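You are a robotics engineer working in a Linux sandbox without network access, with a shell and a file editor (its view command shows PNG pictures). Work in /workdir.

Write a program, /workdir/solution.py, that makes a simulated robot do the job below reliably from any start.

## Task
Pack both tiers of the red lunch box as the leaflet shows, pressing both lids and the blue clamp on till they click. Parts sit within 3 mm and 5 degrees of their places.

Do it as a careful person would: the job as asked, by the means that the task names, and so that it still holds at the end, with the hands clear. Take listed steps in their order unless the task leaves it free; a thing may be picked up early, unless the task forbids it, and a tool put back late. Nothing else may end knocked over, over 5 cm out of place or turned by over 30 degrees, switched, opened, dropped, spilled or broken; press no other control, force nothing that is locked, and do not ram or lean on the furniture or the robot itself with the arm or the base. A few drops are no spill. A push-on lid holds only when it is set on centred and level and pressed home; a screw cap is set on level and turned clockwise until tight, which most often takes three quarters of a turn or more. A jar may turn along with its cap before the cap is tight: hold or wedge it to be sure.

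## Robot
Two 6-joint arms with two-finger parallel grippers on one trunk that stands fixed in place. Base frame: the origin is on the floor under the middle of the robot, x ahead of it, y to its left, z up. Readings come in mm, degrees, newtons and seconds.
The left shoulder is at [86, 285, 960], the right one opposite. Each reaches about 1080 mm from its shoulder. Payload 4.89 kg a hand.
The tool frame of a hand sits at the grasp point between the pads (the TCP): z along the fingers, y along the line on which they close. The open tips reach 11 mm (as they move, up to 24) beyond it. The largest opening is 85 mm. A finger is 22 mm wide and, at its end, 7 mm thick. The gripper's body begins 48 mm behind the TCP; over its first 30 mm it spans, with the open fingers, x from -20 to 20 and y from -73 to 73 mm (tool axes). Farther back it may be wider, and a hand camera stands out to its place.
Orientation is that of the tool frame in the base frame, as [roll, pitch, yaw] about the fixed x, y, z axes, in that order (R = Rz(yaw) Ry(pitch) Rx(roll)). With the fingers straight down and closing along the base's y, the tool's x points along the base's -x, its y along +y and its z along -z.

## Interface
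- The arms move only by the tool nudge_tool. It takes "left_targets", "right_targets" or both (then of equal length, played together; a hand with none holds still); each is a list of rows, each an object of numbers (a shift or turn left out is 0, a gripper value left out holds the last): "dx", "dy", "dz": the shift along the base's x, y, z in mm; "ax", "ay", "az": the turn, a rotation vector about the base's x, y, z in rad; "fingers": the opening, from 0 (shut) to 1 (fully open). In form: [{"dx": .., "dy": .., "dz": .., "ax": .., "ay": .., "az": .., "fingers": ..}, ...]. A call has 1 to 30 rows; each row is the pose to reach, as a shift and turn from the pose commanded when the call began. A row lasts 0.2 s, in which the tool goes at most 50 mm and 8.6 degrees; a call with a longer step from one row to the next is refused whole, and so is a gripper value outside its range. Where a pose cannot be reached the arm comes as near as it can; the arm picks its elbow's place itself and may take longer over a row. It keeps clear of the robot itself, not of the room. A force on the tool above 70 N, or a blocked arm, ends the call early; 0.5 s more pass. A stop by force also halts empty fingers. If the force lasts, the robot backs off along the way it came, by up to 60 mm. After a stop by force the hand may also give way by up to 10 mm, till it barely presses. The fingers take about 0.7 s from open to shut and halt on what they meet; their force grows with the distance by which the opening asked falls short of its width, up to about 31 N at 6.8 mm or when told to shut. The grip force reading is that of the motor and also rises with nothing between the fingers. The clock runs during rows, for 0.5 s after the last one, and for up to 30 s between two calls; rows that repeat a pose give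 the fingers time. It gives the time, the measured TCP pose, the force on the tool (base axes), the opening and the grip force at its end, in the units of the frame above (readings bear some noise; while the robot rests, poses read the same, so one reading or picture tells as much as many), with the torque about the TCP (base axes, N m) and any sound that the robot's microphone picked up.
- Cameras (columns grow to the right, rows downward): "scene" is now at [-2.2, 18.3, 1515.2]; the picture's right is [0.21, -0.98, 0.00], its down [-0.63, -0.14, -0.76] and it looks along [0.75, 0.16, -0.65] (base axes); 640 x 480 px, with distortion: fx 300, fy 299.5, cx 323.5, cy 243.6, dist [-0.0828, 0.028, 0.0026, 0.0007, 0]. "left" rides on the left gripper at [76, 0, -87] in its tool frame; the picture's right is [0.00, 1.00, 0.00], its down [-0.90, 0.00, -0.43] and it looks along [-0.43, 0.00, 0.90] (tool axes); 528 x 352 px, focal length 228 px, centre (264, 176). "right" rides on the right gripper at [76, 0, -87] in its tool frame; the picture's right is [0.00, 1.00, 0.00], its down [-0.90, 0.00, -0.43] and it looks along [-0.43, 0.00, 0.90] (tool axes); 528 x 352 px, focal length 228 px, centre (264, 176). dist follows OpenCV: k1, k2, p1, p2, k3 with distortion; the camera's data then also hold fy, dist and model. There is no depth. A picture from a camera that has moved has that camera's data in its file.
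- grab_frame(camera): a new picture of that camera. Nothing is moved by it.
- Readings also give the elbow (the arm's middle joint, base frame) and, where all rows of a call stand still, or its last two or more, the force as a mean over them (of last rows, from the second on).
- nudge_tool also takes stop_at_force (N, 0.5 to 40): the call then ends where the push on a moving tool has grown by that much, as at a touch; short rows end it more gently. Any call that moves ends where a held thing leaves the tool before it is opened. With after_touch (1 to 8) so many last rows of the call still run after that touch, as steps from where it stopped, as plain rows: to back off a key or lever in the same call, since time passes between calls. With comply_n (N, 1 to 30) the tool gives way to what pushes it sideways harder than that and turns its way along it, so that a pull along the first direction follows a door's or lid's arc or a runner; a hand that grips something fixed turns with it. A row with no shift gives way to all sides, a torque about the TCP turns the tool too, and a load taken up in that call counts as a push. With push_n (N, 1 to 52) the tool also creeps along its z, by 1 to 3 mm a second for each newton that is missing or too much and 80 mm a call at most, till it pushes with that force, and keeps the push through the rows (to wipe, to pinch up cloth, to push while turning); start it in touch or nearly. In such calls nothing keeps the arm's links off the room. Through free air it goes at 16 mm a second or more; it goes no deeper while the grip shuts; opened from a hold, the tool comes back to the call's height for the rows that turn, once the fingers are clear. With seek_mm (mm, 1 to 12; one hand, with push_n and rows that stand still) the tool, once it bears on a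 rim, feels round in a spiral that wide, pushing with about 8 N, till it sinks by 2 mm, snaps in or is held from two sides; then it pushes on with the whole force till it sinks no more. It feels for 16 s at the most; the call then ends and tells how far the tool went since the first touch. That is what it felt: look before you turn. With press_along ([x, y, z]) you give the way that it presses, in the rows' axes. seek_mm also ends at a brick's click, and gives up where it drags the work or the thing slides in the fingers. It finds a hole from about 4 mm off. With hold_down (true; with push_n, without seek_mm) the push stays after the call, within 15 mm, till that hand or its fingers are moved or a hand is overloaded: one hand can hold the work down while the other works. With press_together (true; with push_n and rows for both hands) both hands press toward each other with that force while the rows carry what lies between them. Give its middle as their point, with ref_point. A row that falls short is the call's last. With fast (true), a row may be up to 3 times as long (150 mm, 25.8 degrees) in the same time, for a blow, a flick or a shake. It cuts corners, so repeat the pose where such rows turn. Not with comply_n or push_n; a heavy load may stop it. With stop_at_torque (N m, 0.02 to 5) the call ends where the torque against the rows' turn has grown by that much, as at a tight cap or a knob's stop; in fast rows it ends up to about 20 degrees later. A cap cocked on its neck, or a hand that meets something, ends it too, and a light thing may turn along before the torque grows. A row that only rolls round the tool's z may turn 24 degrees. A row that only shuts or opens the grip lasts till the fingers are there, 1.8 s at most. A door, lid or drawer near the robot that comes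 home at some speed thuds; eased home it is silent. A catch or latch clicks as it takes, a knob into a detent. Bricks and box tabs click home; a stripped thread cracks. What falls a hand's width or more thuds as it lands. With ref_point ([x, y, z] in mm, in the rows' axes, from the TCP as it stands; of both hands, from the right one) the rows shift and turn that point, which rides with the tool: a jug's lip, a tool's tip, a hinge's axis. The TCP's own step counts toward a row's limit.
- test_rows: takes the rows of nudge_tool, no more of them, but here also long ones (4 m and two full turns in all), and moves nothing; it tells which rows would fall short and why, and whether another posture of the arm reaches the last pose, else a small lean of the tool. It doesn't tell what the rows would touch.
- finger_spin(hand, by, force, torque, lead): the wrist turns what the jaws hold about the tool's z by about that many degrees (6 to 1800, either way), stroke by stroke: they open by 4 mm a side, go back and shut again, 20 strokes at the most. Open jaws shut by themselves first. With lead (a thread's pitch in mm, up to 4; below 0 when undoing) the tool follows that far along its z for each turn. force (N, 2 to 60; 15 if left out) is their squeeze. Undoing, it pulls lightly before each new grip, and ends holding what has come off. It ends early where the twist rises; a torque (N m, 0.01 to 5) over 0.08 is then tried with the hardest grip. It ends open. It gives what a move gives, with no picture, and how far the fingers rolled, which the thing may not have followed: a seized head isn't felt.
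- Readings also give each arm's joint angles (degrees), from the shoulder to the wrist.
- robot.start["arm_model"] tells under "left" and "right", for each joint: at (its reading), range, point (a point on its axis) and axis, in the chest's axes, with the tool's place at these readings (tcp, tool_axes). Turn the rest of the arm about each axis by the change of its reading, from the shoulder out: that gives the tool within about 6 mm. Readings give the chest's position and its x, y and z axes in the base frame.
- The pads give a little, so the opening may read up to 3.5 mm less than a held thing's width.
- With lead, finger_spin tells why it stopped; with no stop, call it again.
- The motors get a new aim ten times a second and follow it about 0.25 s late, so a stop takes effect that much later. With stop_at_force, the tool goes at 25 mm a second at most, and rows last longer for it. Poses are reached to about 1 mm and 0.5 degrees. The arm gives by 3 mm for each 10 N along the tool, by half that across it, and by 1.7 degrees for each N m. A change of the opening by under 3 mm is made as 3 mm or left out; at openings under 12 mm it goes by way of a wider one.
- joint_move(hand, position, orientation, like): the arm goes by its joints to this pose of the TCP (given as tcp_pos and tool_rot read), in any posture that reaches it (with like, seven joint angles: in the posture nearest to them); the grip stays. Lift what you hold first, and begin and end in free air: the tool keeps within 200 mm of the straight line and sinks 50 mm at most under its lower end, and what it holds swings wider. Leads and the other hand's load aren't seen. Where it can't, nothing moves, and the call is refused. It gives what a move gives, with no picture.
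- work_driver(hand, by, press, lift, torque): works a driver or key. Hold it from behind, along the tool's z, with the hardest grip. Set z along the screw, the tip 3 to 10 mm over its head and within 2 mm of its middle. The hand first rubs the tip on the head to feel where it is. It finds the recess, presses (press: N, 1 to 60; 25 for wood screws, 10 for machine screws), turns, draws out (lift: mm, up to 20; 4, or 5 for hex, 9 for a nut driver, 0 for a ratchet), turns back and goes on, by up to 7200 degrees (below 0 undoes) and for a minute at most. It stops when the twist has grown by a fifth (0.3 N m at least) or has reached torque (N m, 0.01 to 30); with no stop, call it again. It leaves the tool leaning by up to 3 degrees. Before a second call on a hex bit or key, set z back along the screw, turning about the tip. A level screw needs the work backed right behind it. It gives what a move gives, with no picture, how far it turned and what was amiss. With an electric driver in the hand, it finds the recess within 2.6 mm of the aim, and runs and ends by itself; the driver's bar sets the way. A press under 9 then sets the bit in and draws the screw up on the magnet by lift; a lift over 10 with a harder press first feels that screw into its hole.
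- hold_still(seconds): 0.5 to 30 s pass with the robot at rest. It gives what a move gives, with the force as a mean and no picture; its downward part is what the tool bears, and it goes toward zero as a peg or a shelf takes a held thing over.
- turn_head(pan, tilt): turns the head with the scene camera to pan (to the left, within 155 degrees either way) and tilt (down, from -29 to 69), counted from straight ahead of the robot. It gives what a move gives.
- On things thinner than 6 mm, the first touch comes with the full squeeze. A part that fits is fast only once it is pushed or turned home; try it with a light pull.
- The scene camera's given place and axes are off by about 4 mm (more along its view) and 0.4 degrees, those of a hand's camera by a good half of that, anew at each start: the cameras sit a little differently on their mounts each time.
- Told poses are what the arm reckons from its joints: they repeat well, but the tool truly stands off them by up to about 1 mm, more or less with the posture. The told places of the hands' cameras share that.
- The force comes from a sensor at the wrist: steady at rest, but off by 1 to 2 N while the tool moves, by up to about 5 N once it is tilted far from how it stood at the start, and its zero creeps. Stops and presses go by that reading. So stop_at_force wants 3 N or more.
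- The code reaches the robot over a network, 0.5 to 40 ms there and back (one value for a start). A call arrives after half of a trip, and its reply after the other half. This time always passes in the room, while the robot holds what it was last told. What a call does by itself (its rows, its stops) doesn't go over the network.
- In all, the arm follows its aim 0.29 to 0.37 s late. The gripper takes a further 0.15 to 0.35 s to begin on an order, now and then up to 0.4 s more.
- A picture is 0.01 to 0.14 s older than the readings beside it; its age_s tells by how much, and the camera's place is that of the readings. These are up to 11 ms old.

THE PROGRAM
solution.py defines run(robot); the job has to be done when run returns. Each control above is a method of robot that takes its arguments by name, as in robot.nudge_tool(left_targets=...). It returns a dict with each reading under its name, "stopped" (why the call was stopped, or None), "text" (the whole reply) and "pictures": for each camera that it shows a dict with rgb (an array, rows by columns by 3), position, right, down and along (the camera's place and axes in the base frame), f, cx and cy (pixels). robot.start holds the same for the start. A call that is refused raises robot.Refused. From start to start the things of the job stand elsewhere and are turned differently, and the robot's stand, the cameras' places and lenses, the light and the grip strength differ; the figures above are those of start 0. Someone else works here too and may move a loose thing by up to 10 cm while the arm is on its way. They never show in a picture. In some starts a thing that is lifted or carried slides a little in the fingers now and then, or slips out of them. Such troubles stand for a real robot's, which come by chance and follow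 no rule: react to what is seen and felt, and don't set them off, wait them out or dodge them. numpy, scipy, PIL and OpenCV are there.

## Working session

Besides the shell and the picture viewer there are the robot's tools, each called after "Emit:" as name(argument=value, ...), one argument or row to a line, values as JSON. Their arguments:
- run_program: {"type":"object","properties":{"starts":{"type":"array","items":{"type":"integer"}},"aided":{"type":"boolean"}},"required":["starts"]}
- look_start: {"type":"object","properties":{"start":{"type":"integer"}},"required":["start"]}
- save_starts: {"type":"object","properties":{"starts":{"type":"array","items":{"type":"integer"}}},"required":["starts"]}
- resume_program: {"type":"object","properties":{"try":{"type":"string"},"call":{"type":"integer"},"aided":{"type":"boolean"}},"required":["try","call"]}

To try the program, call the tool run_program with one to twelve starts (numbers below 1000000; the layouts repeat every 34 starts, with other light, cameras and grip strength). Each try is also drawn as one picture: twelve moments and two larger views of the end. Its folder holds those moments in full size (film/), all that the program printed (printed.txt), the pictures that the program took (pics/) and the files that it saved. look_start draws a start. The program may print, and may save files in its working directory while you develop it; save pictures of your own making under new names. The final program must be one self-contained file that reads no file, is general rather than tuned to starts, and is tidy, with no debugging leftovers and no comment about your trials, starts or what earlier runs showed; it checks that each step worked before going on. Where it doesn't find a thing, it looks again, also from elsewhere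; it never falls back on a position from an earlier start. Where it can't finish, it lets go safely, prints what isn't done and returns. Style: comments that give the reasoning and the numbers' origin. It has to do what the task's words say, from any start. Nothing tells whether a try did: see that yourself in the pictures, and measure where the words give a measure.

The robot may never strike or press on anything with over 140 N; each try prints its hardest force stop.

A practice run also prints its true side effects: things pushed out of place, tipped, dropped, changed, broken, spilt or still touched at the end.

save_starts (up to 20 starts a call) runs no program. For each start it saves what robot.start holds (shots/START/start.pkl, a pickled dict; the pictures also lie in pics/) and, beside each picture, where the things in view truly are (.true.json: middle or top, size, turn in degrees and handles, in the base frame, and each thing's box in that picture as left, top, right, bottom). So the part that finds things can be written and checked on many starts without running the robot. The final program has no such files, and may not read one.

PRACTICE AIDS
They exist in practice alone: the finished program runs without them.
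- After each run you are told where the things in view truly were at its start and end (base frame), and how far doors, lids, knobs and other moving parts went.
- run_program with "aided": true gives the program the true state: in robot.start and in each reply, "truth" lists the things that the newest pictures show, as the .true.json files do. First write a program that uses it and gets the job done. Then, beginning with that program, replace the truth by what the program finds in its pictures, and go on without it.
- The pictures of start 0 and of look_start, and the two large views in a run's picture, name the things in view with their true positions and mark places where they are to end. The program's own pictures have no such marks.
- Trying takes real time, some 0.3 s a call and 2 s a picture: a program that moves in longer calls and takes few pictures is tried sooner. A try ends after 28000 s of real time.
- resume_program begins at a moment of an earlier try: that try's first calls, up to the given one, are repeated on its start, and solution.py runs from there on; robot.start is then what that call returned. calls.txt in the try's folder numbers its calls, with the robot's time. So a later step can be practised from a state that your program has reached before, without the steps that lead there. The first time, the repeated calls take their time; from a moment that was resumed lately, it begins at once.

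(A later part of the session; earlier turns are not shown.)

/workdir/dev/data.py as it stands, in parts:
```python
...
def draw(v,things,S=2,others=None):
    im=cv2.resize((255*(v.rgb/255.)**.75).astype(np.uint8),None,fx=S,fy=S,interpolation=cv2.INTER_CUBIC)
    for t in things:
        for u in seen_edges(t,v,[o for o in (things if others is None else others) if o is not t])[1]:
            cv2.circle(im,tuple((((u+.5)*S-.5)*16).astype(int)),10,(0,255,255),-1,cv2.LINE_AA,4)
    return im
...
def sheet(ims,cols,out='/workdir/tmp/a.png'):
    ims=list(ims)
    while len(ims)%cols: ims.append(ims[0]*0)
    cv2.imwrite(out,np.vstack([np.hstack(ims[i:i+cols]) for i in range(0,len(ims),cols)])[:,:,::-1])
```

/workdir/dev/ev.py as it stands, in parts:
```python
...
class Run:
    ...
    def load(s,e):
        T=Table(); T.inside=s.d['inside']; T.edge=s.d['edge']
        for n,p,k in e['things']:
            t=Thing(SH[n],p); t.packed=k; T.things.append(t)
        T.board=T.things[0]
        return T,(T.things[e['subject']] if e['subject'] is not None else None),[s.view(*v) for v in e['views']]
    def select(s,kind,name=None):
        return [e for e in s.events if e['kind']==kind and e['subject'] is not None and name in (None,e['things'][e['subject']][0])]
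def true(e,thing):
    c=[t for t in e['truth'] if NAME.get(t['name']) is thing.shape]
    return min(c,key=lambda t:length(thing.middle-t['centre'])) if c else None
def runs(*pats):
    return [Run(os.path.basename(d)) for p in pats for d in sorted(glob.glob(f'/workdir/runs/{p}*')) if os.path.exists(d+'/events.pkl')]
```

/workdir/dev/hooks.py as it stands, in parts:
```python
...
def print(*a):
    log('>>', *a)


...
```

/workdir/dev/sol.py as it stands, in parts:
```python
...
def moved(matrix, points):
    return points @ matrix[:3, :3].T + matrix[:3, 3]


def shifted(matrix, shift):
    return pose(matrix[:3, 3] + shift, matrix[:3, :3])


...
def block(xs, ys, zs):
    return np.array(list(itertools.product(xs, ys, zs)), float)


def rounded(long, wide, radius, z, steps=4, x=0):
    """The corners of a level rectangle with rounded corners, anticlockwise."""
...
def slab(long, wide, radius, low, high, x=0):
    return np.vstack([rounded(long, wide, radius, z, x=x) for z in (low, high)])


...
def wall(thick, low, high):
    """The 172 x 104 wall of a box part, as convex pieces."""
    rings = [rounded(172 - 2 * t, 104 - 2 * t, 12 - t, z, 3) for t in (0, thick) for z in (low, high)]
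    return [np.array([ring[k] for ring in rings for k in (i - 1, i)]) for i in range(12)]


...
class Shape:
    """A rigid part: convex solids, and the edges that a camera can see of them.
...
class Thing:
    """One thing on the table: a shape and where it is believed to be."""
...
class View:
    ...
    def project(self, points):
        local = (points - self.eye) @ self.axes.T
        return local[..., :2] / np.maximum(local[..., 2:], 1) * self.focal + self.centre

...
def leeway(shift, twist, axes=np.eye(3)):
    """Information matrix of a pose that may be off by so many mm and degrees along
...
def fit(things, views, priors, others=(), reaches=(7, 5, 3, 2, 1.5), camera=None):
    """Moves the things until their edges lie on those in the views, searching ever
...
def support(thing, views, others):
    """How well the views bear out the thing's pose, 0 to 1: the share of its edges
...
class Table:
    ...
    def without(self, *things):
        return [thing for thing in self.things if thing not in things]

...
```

```bash
cd /workdir; for s in 34 39 40; do echo == $s; awk '/MOVE white lid/{p=1} p{print}' runs/021_start$s/log.txt | grep -vE "stock|close|let go" | cut -c1-250 | head -42; done
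```

```text
== 34
== 39
[154] MOVE white lid left -> place c0.0 g0.0 w6 lean 0>0 tilt 0>0
[168]   in hand s0.53 shift [0.5 0.  0.4] turn [0.  0.6 0. ] opening 6.1 (no truth)
[168]   follow lunch box s0.89 moved [-0.4 -0.  -0. ] -0.21 err [ 0.2  1.  -0. ] yaw -0.5 tilt 0/0
[180]    ! snap 
[181]   press from 0.6: True 0.5/5N/0.1 0.5/9N/0.2 0.4/12N/0.2 0.2/16N/0.2 -0.7/18N/0.3 -0.7/4N/0.1
[188]   more -0.7/7N/0.1 -0.7/12N/0.2 -0.8/18N/0.2 -0.8/23N/0.2 -0.9/28N/0.2 -1.7/32N/0.1
[196]   locate upper tier r15 True at [782.7 353.6 752.7] s0.82 moved 0.3 err [-0.3  0.6 -0.3] yaw 0.4 tilt 0/0 
[196] MOVE upper tier left -> place c0.0 g0.0 w3 lean 0>0 tilt 0>0
[209]   in hand s0.82 shift [ 0.6 -0.8  0.5] turn [ 0.1  0.9 -0.1] opening 2.9 err [-0.4 -0.4 -1. ] yaw -0.2 tilt 1/1
[209]   follow white lid s0.30 moved [ 1.5 -0.4 -0. ] -0.19 (no truth)
[219]   press from -0.5: True -0.6/4N/0.1 -0.6/7N/0.1 -0.5/1N/0.1
[226]   locate red lid r15 True at [998.7 554.4 740.7] s0.84 moved 0.3 (no truth) 
[226] MOVE red lid left -> place c8.2 g6.5 w52 lean 10>10 tilt 0>0
[239]   in hand s0.61 shift [ 0.9 -0.4 -0.2] turn [-0.  -0.1  0.3] opening 51.8 (no truth)
[239]   follow upper tier s0.70 moved [0.3 0.7 0. ] -0.28 err [0.  0.3 0. ] yaw 0.1 tilt 0/0
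[252]    ! snap 
[253]   press from 1.5: True 1.3/4N/0.2 1.0/7N/0.2 0.8/9N/0.2 0.7/13N/0.2 0.6/17N/0.2 -0.3/19N/0.2 0.1/0N/0.1
[261]   more -0.0/5N/0.1 -0.0/11N/0.2 -0.1/17N/0.2 -0.2/22N/0.3 -2.1/24N/0.3 -2.2/30N/0.4 -2.3/35N/0.5
[268]   locate clamp r15 True at [942.9 318.6 787.5] s0.61 moved 0.3 (no truth) 
[268] MOVE clamp left -> place c3.6 g1.1 w8 lean 0>0 tilt 0>0
[279]   in hand s0.72 shift [ 0.8 -0.1  0.1] turn [0.1 0.7 0. ] opening 8.0 (no truth)
[279]   follow red lid s0.70 moved [-1.  1. -0.] 0.60 (no truth)
[294]    ! snap 
[295]   press from 3.5: True 3.4/4N/0.1 3.4/7N/0.2 3.3/10N/0.2 3.2/14N/0.2 2.3/16N/0.2 2.6/1N/0.2
[303]   more 2.4/5N/0.3 2.3/10N/0.3 2.3/16N/0.3 2.3/21N/0.3 2.2/27N/0.3 2.1/31N/0.2 0.2/33N/0.2
[306] END 512.1 pics 48 real 183 cpu 22
== 40
[105] MOVE white lid left -> place c0.0 g0.0 w6 lean 0>0 tilt 0>0
[119]   in hand s0.25 shift [ 0.2 -0.   0.6] turn [-0.   0.2 -0. ] opening 6.1 (no truth)
[119]   follow lunch box s0.65 moved [ 0.  -0.2 -0. ] 0.04 err [ 0.3  0.5 -0. ] yaw 0.4 tilt 0/0
[131]    ! snap 
[132]   press from 0.9: True 0.8/5N/0.1 0.7/9N/0.1 0.7/12N/0.1 0.6/16N/0.2 -0.4/18N/0.1 -0.3/1N/0.1
[139]   more -0.3/7N/0.1 -0.4/13N/0.2 -0.4/18N/0.2 -0.4/24N/0.2 -0.5/29N/0.2 -0.2/34N/0.2
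[147]   locate upper tier r15 True at [772.  196.9 751.6] s0.67 moved 1.5 err [ 1.  -0.1 -1.4] yaw 0.2 tilt 1/0 
[147] MOVE upper tier left -> place c0.0 g0.0 w3 lean 1>0 tilt 1>0
[160]   in hand s0.44 shift [ 1.9 -0.   5.2] turn [-0.   3.6 -0.9] opening 2.9 err [ 0.3  1.2 -7.4] yaw 1.0 tilt 4/0
[160]   follow white lid s0.31 moved [ 0.1  0.4 -0. ] 0.11 (no truth)
[171]   press from -1.2: True -2.2/2N/0.2 -2.9/4N/0.3 -3.4/7N/0.4 -2.5/2N/0.2
[178]   locate red lid r15 True at [992.9 405.9 740.7] s0.77 moved 0.5 (no truth) 
[178] MOVE red lid left -> place c0.3 g0.0 w26 lean 0>0 tilt 0>0
[191]   in hand s0.58 shift [0.1 0.1 0.3] turn [-0.  -1.   0.2] opening 25.9 (no truth)
[191]   follow upper tier s0.67 moved [ 0.5  0.1 -0. ] -0.38 err [-0.1  1.1 -0. ] yaw 0.2 tilt 0/0
[203]   feel at [-0.2  0.5 -0.2] above 6.4 lever [-60.5   6.9] F 4.9 -> [ 0.8 -0.2  0.1]
[215]   feel at [ 0.5 -0.4  0.3] above 5.5 lever [-57.   12.2] F 4.3 -> [ 1.3 -0.3 -0.3]
[227]   feel at [ 1.2 -0.3 -0.5] above 5.5 lever [-57.9   6.9] F 4.4 -> [ 0.3 -0.2  1.4]
[239]   feel at [ 0.8 -0.4  1.8] above 5.2 lever [-57.    0.5] F 4.7 -> [-0.   0.2 -1.4]
[251]   feel at [-0.2  0.4 -1.3] above 5.5 lever [-63.9   9.7] F 4.7 -> [ 1.9 -0.4  0.3]
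[263]   feel at [ 1.9 -0.1  0.5] above 4.4 lever [-81.9  -7.6] F 4.4 -> [3.3 0.3 0.2]
[282]   press from 3.4: False 3.3/4N/0.0 3.2/8N/0.2 3.2/11N/0.2 3.2/13N/0.2 3.1/17N/0.3 3.1/21N/0.4 3.1/24N/0.3 3.0/28N/0.4 3.0/31N/0.4 2.9/34N/0.3 2.8/38N/0.3 3.4/1N/0.1
[282]   feel at [3.3 0.4 0.1] above 3.4 lever [0. 0.] F 0.0 -> [-1.8  3.2 -0.4]
[294]   feel at [-1.7  2.9 -0.3] above 4.6 lever [-46.   17.4] F 3.0 -> [ 0.2 -0.7  1. ]
[306]   feel at [ 0.1 -0.8  1. ] above 4.9 lever [-77.4  20.1] F 3.8 -> [ 0.   0.5 -3.3]
[318]   feel at [-0.   0.4 -3.1] above 4.4 lever [-41.1  -4.3] F 4.3 -> [-0.6  0.2 -5.1]
[330]   feel at [-0.6  0.6 -5.2] above 4.9 lever [-31.3 -18.9] F 1.9 -> [ 5.3 -0.6 -0.5]
[342]   feel at [ 4.8 -0.9 -0.4] above 7.6 lever [-123.4  -48.2] F 2.6 -> [ 1.9 -0.1 -1.5]
[354]   feel at [ 1.3 -0.1 -1.5] above 6.4 lever [-66.5 -65.1] F 4.2 -> [5.9 1.1 0.1]
[366]   feel at [ 5.5  1.3 -0.2] above 5.9 lever [-63.8 -46.3] F 5.1 -> [ 0.8  0.8 -1.9]
[368] >> Trying again: the red lid does not go in.
[378]   locate red lid r15 True at [759.3 266.6 740.7] s0.75 moved 2.4 (no truth) 
[378] MOVE red lid left -> place c0.0 g0.0 w26 lean 0>0 tilt 0>0
[392]   in hand s0.67 shift [ 2.  -0.  -1.4] turn [ 0.  -0.9  0.3] opening 25.9 (no truth)
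[392]   follow upper tier s0.61 moved [ 1.6  1.7 -0. ] -2.77 err [ 0.5 -0.2 -0. ] yaw 0.4 tilt 0/0
[404]    ! snap 
[405]   press from 0.9: True 0.4/3N/0.3 0.3/6N/0.4 0.2/10N/0.4 -0.1/14N/0.5 -0.7/16N/0.5 -0.5/1N/0.2
[412]   more -0.6/6N/0.4 -0.7/10N/0.4 -0.7/16N/0.5 -0.8/22N/0.6 -0.8/26N/0.5 -0.9/32N/0.6
[419]   locate clamp r15 True at [912.4 172.3 787.5] s0.52 moved 0.9 (no truth) 
[419] MOVE clamp left -> place c3.6 g1.1 w8 lean 0>0 tilt 0>0
[429]   in hand s0.64 shift [0.2 0.1 0.1] turn [ 0.1  1.3 -0. ] opening 8.0 (no truth)
[429]   follow red lid s0.63 moved [-0.3 -2.6 -0. ] 0.08 (no truth)
```

```bash
cd /workdir; cut -c1-200 runs/021_start34/log.txt | tail -n +2; head -32 runs/021_start39/log.txt | tail -n +2 | cut -c1-160| head -24; cd dev; cat > e11.py <<'E'
from ev import *
ims=[]
r=Run('021_start40')
e=r.select('load','upper tier')[0]; T,t,vs=r.load(e); ims.append(draw(vs[0],[t],1.2,[]))
e=r.select('follow','upper tier')[0]; T,t,vs=r.load(e); ims.append(draw(vs[0],[t],1.2,[]))
r=Run('021_start34')
for n in sorted(r.files):
    if 62<n<76: print(n); ims.append(cv2.resize(cv2.imread(r.files[n])[:,:,::-1],ims[0].shape[1::-1]))
sheet(ims[:4],2)
E
python e11.py
```

```text
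[62]   locate divider r15 True at [580.4 204.8 747.1] s0.74 moved 1.3 err [1.4 0.8 0.1] yaw 0.1 tilt 0/0 
[62] MOVE divider left -> place c0.0 g0.0 w3 lean 0>0 tilt 0>0
[69]   close w2.9 True 2.7/25.8 
[71]    ! None stopped in row 4 (left hand): the held thing left the tool; the commanded pose is now the measured one
[71] >> Trying again: the left arm was stopped in row 4 (left hand): the held thing left the tool; the commanded pose is now the measured one.
[71]   let go at bottom 75.5 F [ 0.3  0.4 -1.1] opening 0.0>0.0
[77]   locate divider r15 True at [581.  203.8 747.1] s0.75 moved 4.2 err [ 1.  -0.2  0.1] yaw 0.4 tilt 0/0 
[77] MOVE divider left -> place c0.0 g0.0 w3 lean 0>0 tilt 0>0
[83]   close w2.9 True 2.7/25.9 
[85]    ! None stopped in row 7 (left hand): the held thing left the tool; the commanded pose is now the measured one
[85] >> Trying again: the left arm was stopped in row 7 (left hand): the held thing left the tool; the commanded pose is now the measured one.
[85]   let go at bottom 75.0 F [-0.3 -0.1  0.2] opening 0.0>0.0
[91]   locate divider r15 True at [587.7 204.8 747.1] s0.74 moved 15.6 err [0.7 0.8 0.1] yaw 0.2 tilt 180/0 
[91] >> Trying again: the divider cannot be gripped.
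[91] >> Stopping: enough. Not done: divider, white lid, upper tier, red lid, clamp
[92] END 197.1 pics 28 real 72 cpu 20
[61]   locate divider r15 True at [619.7 205.1 747.1] s0.87 moved 0.0 err [-0.3  0.1  0.1] yaw -0.3 tilt 0/0 
[61] MOVE divider left -> place c0.0 g0.0 w3 lean 0>0 tilt 0>0
[68]   close w2.9 True 2.9/28.2 
[72]   in hand s0.70 shift [ 0.2 -0.6 -0.3] turn [0.1 0.5 0.7] opening 2.9 err [0.1 1.2 0.7] yaw -0.6 tilt 0/0
[72]   follow lunch box s0.77 moved [0.6 1.  0. ] 0.10 err [0.3 1.1 0. ] yaw 0.3 tilt 0/0
[84]   feel at [0.1 0.3 0.2] above 31.8 lever [48.3 12.5] F 5.4 -> [ 0.  -0.3 -0. ]
[96]   feel at [0.1 0.4 0.3] above 31.6 lever [41.6  8.1] F 5.0 -> [ 0.1 -0.3 -0.1]
[108]   feel at [-0.6 -0.4  0.3] above 31.6 lever [50.7 30.9] F 3.8 -> [-0.  -0.1 -0.1]
[120]   feel at [-0.   0.1 -0.2] above 32.6 lever [-45.5  -3.2] F 5.5 -> [-0.1  0.3 -0.7]
[132]   feel at [-0.   0.6 -0.7] above 33.2 lever [-36.6  11. ] F 5.2 -> [ 0.  -0.7 -0.1]
[142]   press from 0.6: True 0.4/5N/0.2 0.5/4N/0.1
[142]   let go at bottom 4.0 F [-1.1  0.2  3.8] opening 2.9>18.9
[149]   follow lunch box s0.76 moved [ 0.3 -0.1 -0. ] 0.48 err [0.6 1.  0. ] yaw -0.3 tilt 0/0
[149]   locate divider r15 True at [813.7 144.  751.1] s0.85 moved 0.6 err [-0.3  1.   0.1] yaw -0.2 tilt 0/0 
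[149]   check divider ok [-0.2  0.1  0. ] turn 0.1 TRUE [-1.  0. -0.] tilt 0
[154]   locate white lid r15 True at [752.3 648.2 743. ] s0.45 moved 2.8 (no truth) 
[154] MOVE white lid left -> place c0.0 g0.0 w6 lean 0>0 tilt 0>0
[160]   close w6.0 True 6.1/32.2 
[168]   in hand s0.53 shift [0.5 0.  0.4] turn [0.  0.6 0. ] opening 6.1 (no truth)
[168]   follow lunch box s0.89 moved [-0.4 -0.  -0. ] -0.21 err [ 0.2  1.  -0. ] yaw -0.5 tilt 0/0
[180]    ! snap 
[181]   press from 0.6: True 0.5/5N/0.1 0.5/9N/0.2 0.4/12N/0.2 0.2/16N/0.2 -0.7/18N/0.3 -0.7/4N/0.1
[188]   more -0.7/7N/0.1 -0.7/12N/0.2 -0.8/18N/0.2 -0.8/23N/0.2 -0.9/28N/0.2 -1.7/32N/0.1
[188]   let go at bottom 38.3 F [ 0.9 -1.4  2.8] opening 6.1>22.0
66
75
```

View /workdir/tmp/a.png

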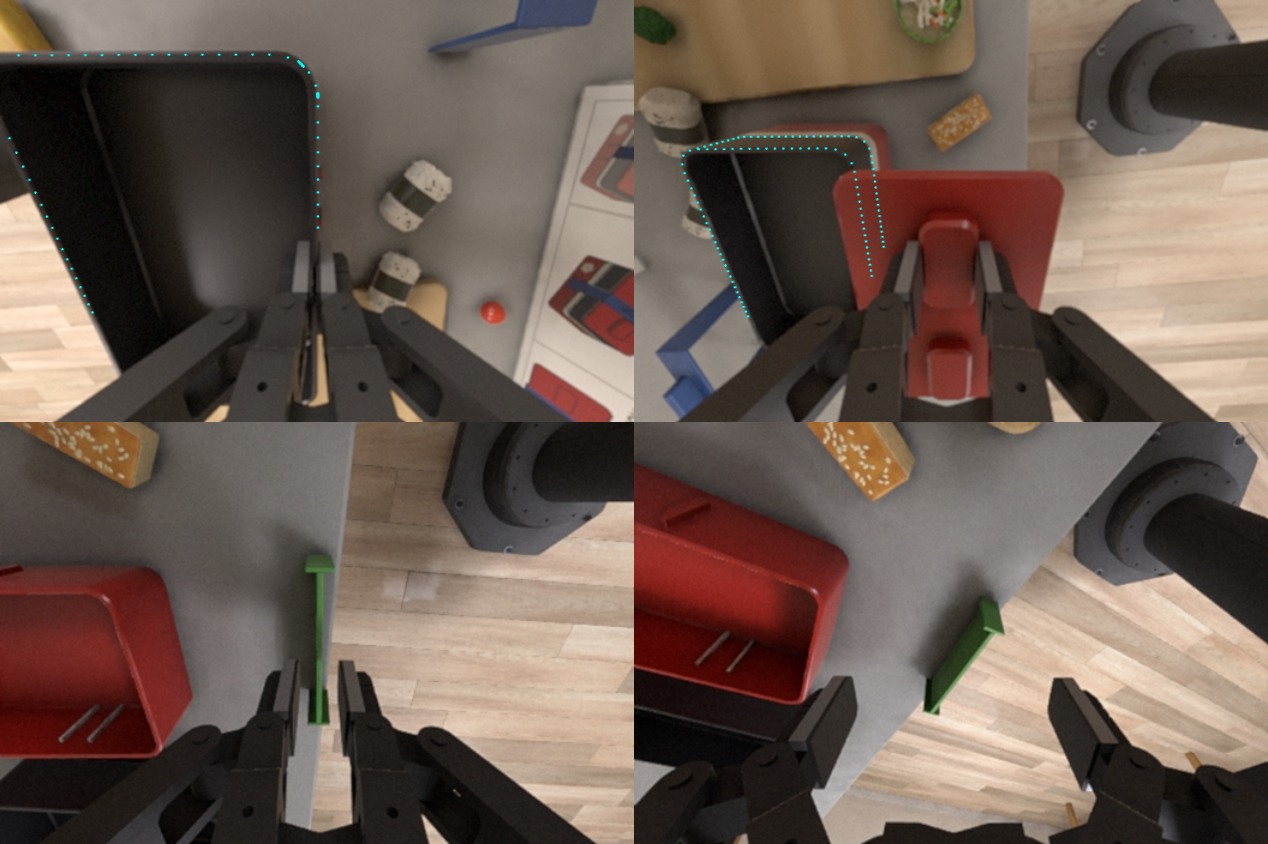

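```bash
cd /workdir; for d in runs/019* runs/021*; do echo $d moves $(grep -c MOVE $d/log.txt) slips $(grep -c "! None stopped" $d/log.txt); grep -B3 -A5 "! None stopped" $d/log.txt | grep -E "MOVE|! None|let go|locate" | cut -c1-110; done 2>&1 | head -90; grep -h "in hand" runs/019*/log.txt | awk '{print}' | sed 's/.*shift \[\(.*\)\] turn \[\(.*\)\] open.*/\1 \2/' | awk '{if ($3>2.5||$3<-2.5||$1>3||$1<-3) print}' | head -30
```

```text
runs/019_start34 moves 16 slips 1
[1737]   locate red lid r15 True at [769.5 420.3 740.7] s0.87 moved 1.1 (no truth) 
[1737] MOVE red lid left -> place c0.0 g0.0 w26 lean 0>0 tilt 0>0
[1745]    ! None stopped in row 3 (left hand): the held thing left the tool; the commanded pose is now the mea
[1745]   let go at bottom 24.4 F [ 0.2  0.4 -0.9] opening 0.0>0.0
[1752]   locate red lid r15 True at [768.2 421.5 740.7] s0.88 moved 1.3 (no truth) 
[1752] MOVE red lid left -> place c0.0 g0.0 w26 lean 0>0 tilt 0>0
runs/019_start36 moves 16 slips 0
runs/019_start37 moves 18 slips 0
runs/019_start38 moves 17 slips 2
[107]    ! None stopped in row 19 (left hand): the held thing left the tool; the commanded pose is now the mea
[107]   let go at bottom 40.6 F [-0.1  0.   0. ] opening 0.0>0.0
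[113]   locate lunch box r15 True at [757.   76.1 753.2] s0.68 moved 0.3 err [ 1.  -0.9  0.2] yaw 0.4 tilt 0/0
[118]   locate white lid r15 True at [704.2 600.3 740.8] s0.87 moved 0.4 (no truth) 
[118] MOVE white lid left -> place c0.0 g0.0 w6 lean 0>0 tilt 0>0
[2369]   locate red lid r15 True at [738.4 284.1 740.7] s0.87 moved 2.8 (no truth) 
[2369] MOVE red lid left -> place c0.0 g0.0 w26 lean 0>1 tilt 0>1
[2378]    ! None stopped in row 5 (left hand): the held thing left the tool; the commanded pose is now the mea
[2378]   let go at bottom 124.1 F [0.8 0.5 0. ] opening 0.0>0.0
runs/019_start39 moves 14 slips 0
runs/019_start40 moves 15 slips 2
[298]   locate white lid r15 True at [752.5 391.6 740.1] s0.78 moved 1.0 (no truth) 
[298] MOVE white lid left -> place c0.0 g0.0 w6 lean 0>0 tilt 0>0
[307]    ! None stopped in row 12 (left hand): the held thing left the tool; the commanded pose is now the mea
[307]   let go at bottom 76.7 F [0.3 0.8 0.3] opening 0.0>0.0
[314]   locate white lid r15 False at [687.1 195.1 750. ] s0.78 moved 0.0 (no truth) 
[321]   locate white lid r160 True at [715.6 295.5 768.4] s0.58 moved 106.0 (no truth) 
[1548]    ! None stopped in row 2 (left hand): the held thing left the tool; the commanded pose is now the mea
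[1548]   let go at bottom 105.7 F [-0.4  0.5  2.7] opening 0.0>0.0
[1555]   locate red lid r15 True at [767.2  29.8 803.3] s0.45 moved 1.3 (no truth) 
[1555] MOVE red lid left -> place c0.0 g0.0 w26 lean 0>0 tilt 0>0
runs/021_start34 moves 2 slips 2
[62]   locate divider r15 True at [580.4 204.8 747.1] s0.74 moved 1.3 err [1.4 0.8 0.1] yaw 0.1 tilt 0/0 
[62] MOVE divider left -> place c0.0 g0.0 w3 lean 0>0 tilt 0>0
[71]    ! None stopped in row 4 (left hand): the held thing left the tool; the commanded pose is now the measu
[71]   let go at bottom 75.5 F [ 0.3  0.4 -1.1] opening 0.0>0.0
[77]   locate divider r15 True at [581.  203.8 747.1] s0.75 moved 4.2 err [ 1.  -0.2  0.1] yaw 0.4 tilt 0/0 
[77] MOVE divider left -> place c0.0 g0.0 w3 lean 0>0 tilt 0>0
[85]    ! None stopped in row 7 (left hand): the held thing left the tool; the commanded pose is now the measu
[85]   let go at bottom 75.0 F [-0.3 -0.1  0.2] opening 0.0>0.0
[91]   locate divider r15 True at [587.7 204.8 747.1] s0.74 moved 15.6 err [0.7 0.8 0.1] yaw 0.2 tilt 180/0 
runs/021_start39 moves 5 slips 0
runs/021_start40 moves 6 slips 0
 0. -0.  3.  0.2 -0.6  0.1
-0.1 -0.3  5.4 -0.1 -0.6 -0.1
-2.9 -0.1  4.6  0.  -4.1  0.1
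```

```bash
cd /workdir/dev; cat > e12.py <<'E'
from ev import *
R=runs('019','021')
def tier(z1,t,bev=0):
    out=np.vstack([slab(172,104,12,7,z1-bev),rounded(172-2*bev,104-2*bev,12-bev,z1)]) if bev else slab(172,104,12,7,z1)
    return Shape('upper tier','black',wall(3,7,46)+[slab(158,90,5,0,9.5)],outline=[out],lines=[(rounded(172-2*t,104-2*t,12-t,z1),Z)] if t else [])
V=[tier(46,0),tier(46,3),tier(45.5,3),tier(46,3,.7)]
ims=[]
for r in R:
    for e in r.select('load','upper tier')[:1]:
        T,t,vs=r.load(e); tr=true(e,t); tool=vs[0].tool
        print(r.name,'pre',t.middle-tr['centre'],round(t.tilt,1),tr['tilt'])
        for sh in V:
            o=[]
            for sag in (0,5):
                u=Thing(sh,shifted(t.pose,-Z*sag)); fit([u],vs,[leeway((3,.7,1),(.3,6,1),tool[:3,:3])],T.without(t),(10,6,4,3,2,1.5))
                o.append(f'{support(u,vs,T.without(t)):.2f} {(u.middle-tr["centre"]).round(1)} t{u.tilt:.1f}')
            print('   ',' | '.join(o))
        v=vs[0]; c=v.project(moved(t.pose,block((-86,86),(-52,52),[23]))); c=c[np.argsort(c[:,1])[:2]]; c=c[np.argmin(abs(c[:,0]-264))].astype(int)
        ims.append(cv2.resize((255*(v.rgb[max(c[1]-20,0):max(c[1]-20,0)+70,c[0]-35:c[0]+35]/255.)**.6).astype(np.uint8),(280,280),interpolation=cv2.INTER_CUBIC))
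sheet(ims,4)
E
python e12.py
```

```text
019_start34 pre [-0.04  0.01  3.22] 0.1 1
    0.87 [-0.1 -0.   0.3] t0.8 | 0.87 [-0.2  0.2 -0.2] t0.5
    0.73 [0.2 0.1 2.8] t0.6 | 0.86 [-0.1  0.2 -0.1] t0.5
    0.73 [0.2 0.2 3.2] t0.6 | 0.86 [-0.2  0.3  0.3] t0.5
    0.74 [0.1 0.1 2.8] t0.6 | 0.80 [-0.2  0.3  0.1] t0.4
019_start36 pre [ 0.18  1.03 -1.97] 0.1 2
    0.89 [ 0.  -0.1 -2.9] t2.6 | 0.88 [ 0.3 -0.  -3.4] t2.8
    0.57 [ 0.4  2.8 -2.8] t2.6 | 0.42 [ 0.5  2.2 -4.1] t0.2
    0.57 [ 0.4  2.8 -2.4] t2.6 | 0.42 [ 0.4  2.  -4. ] t0.6
    0.57 [ 0.4  2.8 -2.3] t2.6 | 0.40 [ 0.5  1.9 -3.8] t0.7
019_start37 pre [ 0.24 -0.1  -3.12] 0.6 0
    0.80 [ 0.5  0.6 -2.2] t0.4 | 0.59 [ 0.6  1.5 -8.3] t1.6
    0.71 [ 0.4  1.4 -1.7] t2.8 | 0.57 [ 0.4  1.3 -7.9] t1.7
    0.72 [ 0.3  1.  -1.6] t1.6 | 0.55 [ 0.5  1.2 -7.8] t1.1
    0.73 [ 0.4  1.4 -1.2] t3.1 | 0.56 [ 0.4  1.4 -7.6] t1.9
019_start38 pre [ 0.08  0.12 -3.45] 0.7 0
    0.87 [ 0.2  0.5 -2.2] t0.8 | 0.70 [ 0.1  1.6 -8.4] t1.8
    0.76 [ 0.   0.4 -2. ] t0.8 | 0.67 [-0.   1.8 -8.5] t2.5
    0.76 [ 0.   0.4 -1.6] t0.8 | 0.66 [ 0.   1.8 -8.4] t2.5
    0.65 [ 0.1  1.  -1.3] t3.1 | 0.66 [ 0.   1.9 -8.6] t2.8
019_start40 pre [ 0.43  0.63 -1.86] 0.7 1
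    0.76 [ 0.7 -0.4 -2.9] t1.8 | 0.58 [ 1.   0.2 -4.2] t1.4
    0.75 [ 0.6  0.2 -0.5] t0.9 | 0.53 [ 0.6 -0.7 -6.3] t2.1
    0.75 [ 0.7  0.2 -0.1] t1.0 | 0.53 [ 0.7 -0.4 -6.4] t1.3
    0.65 [ 0.6  0.2 -0.3] t1.0 | 0.52 [ 0.7 -0.4 -6.3] t1.4
021_start39 pre [ 0.18  0.4  -0.49] 0.1 1
    0.82 [-0.4 -0.4 -1. ] t0.8 | 0.82 [-0.9 -0.5 -3.7] t0.9
    0.84 [-0.4  0.3 -0.4] t0.9 | 0.77 [-0.8  0.1 -3.1] t0.9
    0.83 [-0.4  0.3  0.1] t0.9 | 0.77 [-0.8  0.1 -2.7] t0.9
    0.75 [-0.3  0.3 -0.2] t0.6 | 0.74 [-0.8  0.1 -2.6] t1.0
021_start40 pre [ 0.07 -0.76 -2.19] 0.1 0
    0.42 [ 0.2 -0.1 -2.1] t1.7 | 0.51 [ 0.2  1.2 -7.4] t3.7
    0.71 [-0.   0.2 -0.6] t0.5 | 0.53 [-0.1  0.7 -6.7] t0.9
    0.71 [-0.   0.2 -0.2] t0.5 | 0.54 [-0.1  0.9 -7. ] t1.2
    0.72 [-0.   0.1 -0.2] t0.2 | 0.53 [-0.1  0.8 -6.9] t0.8
```

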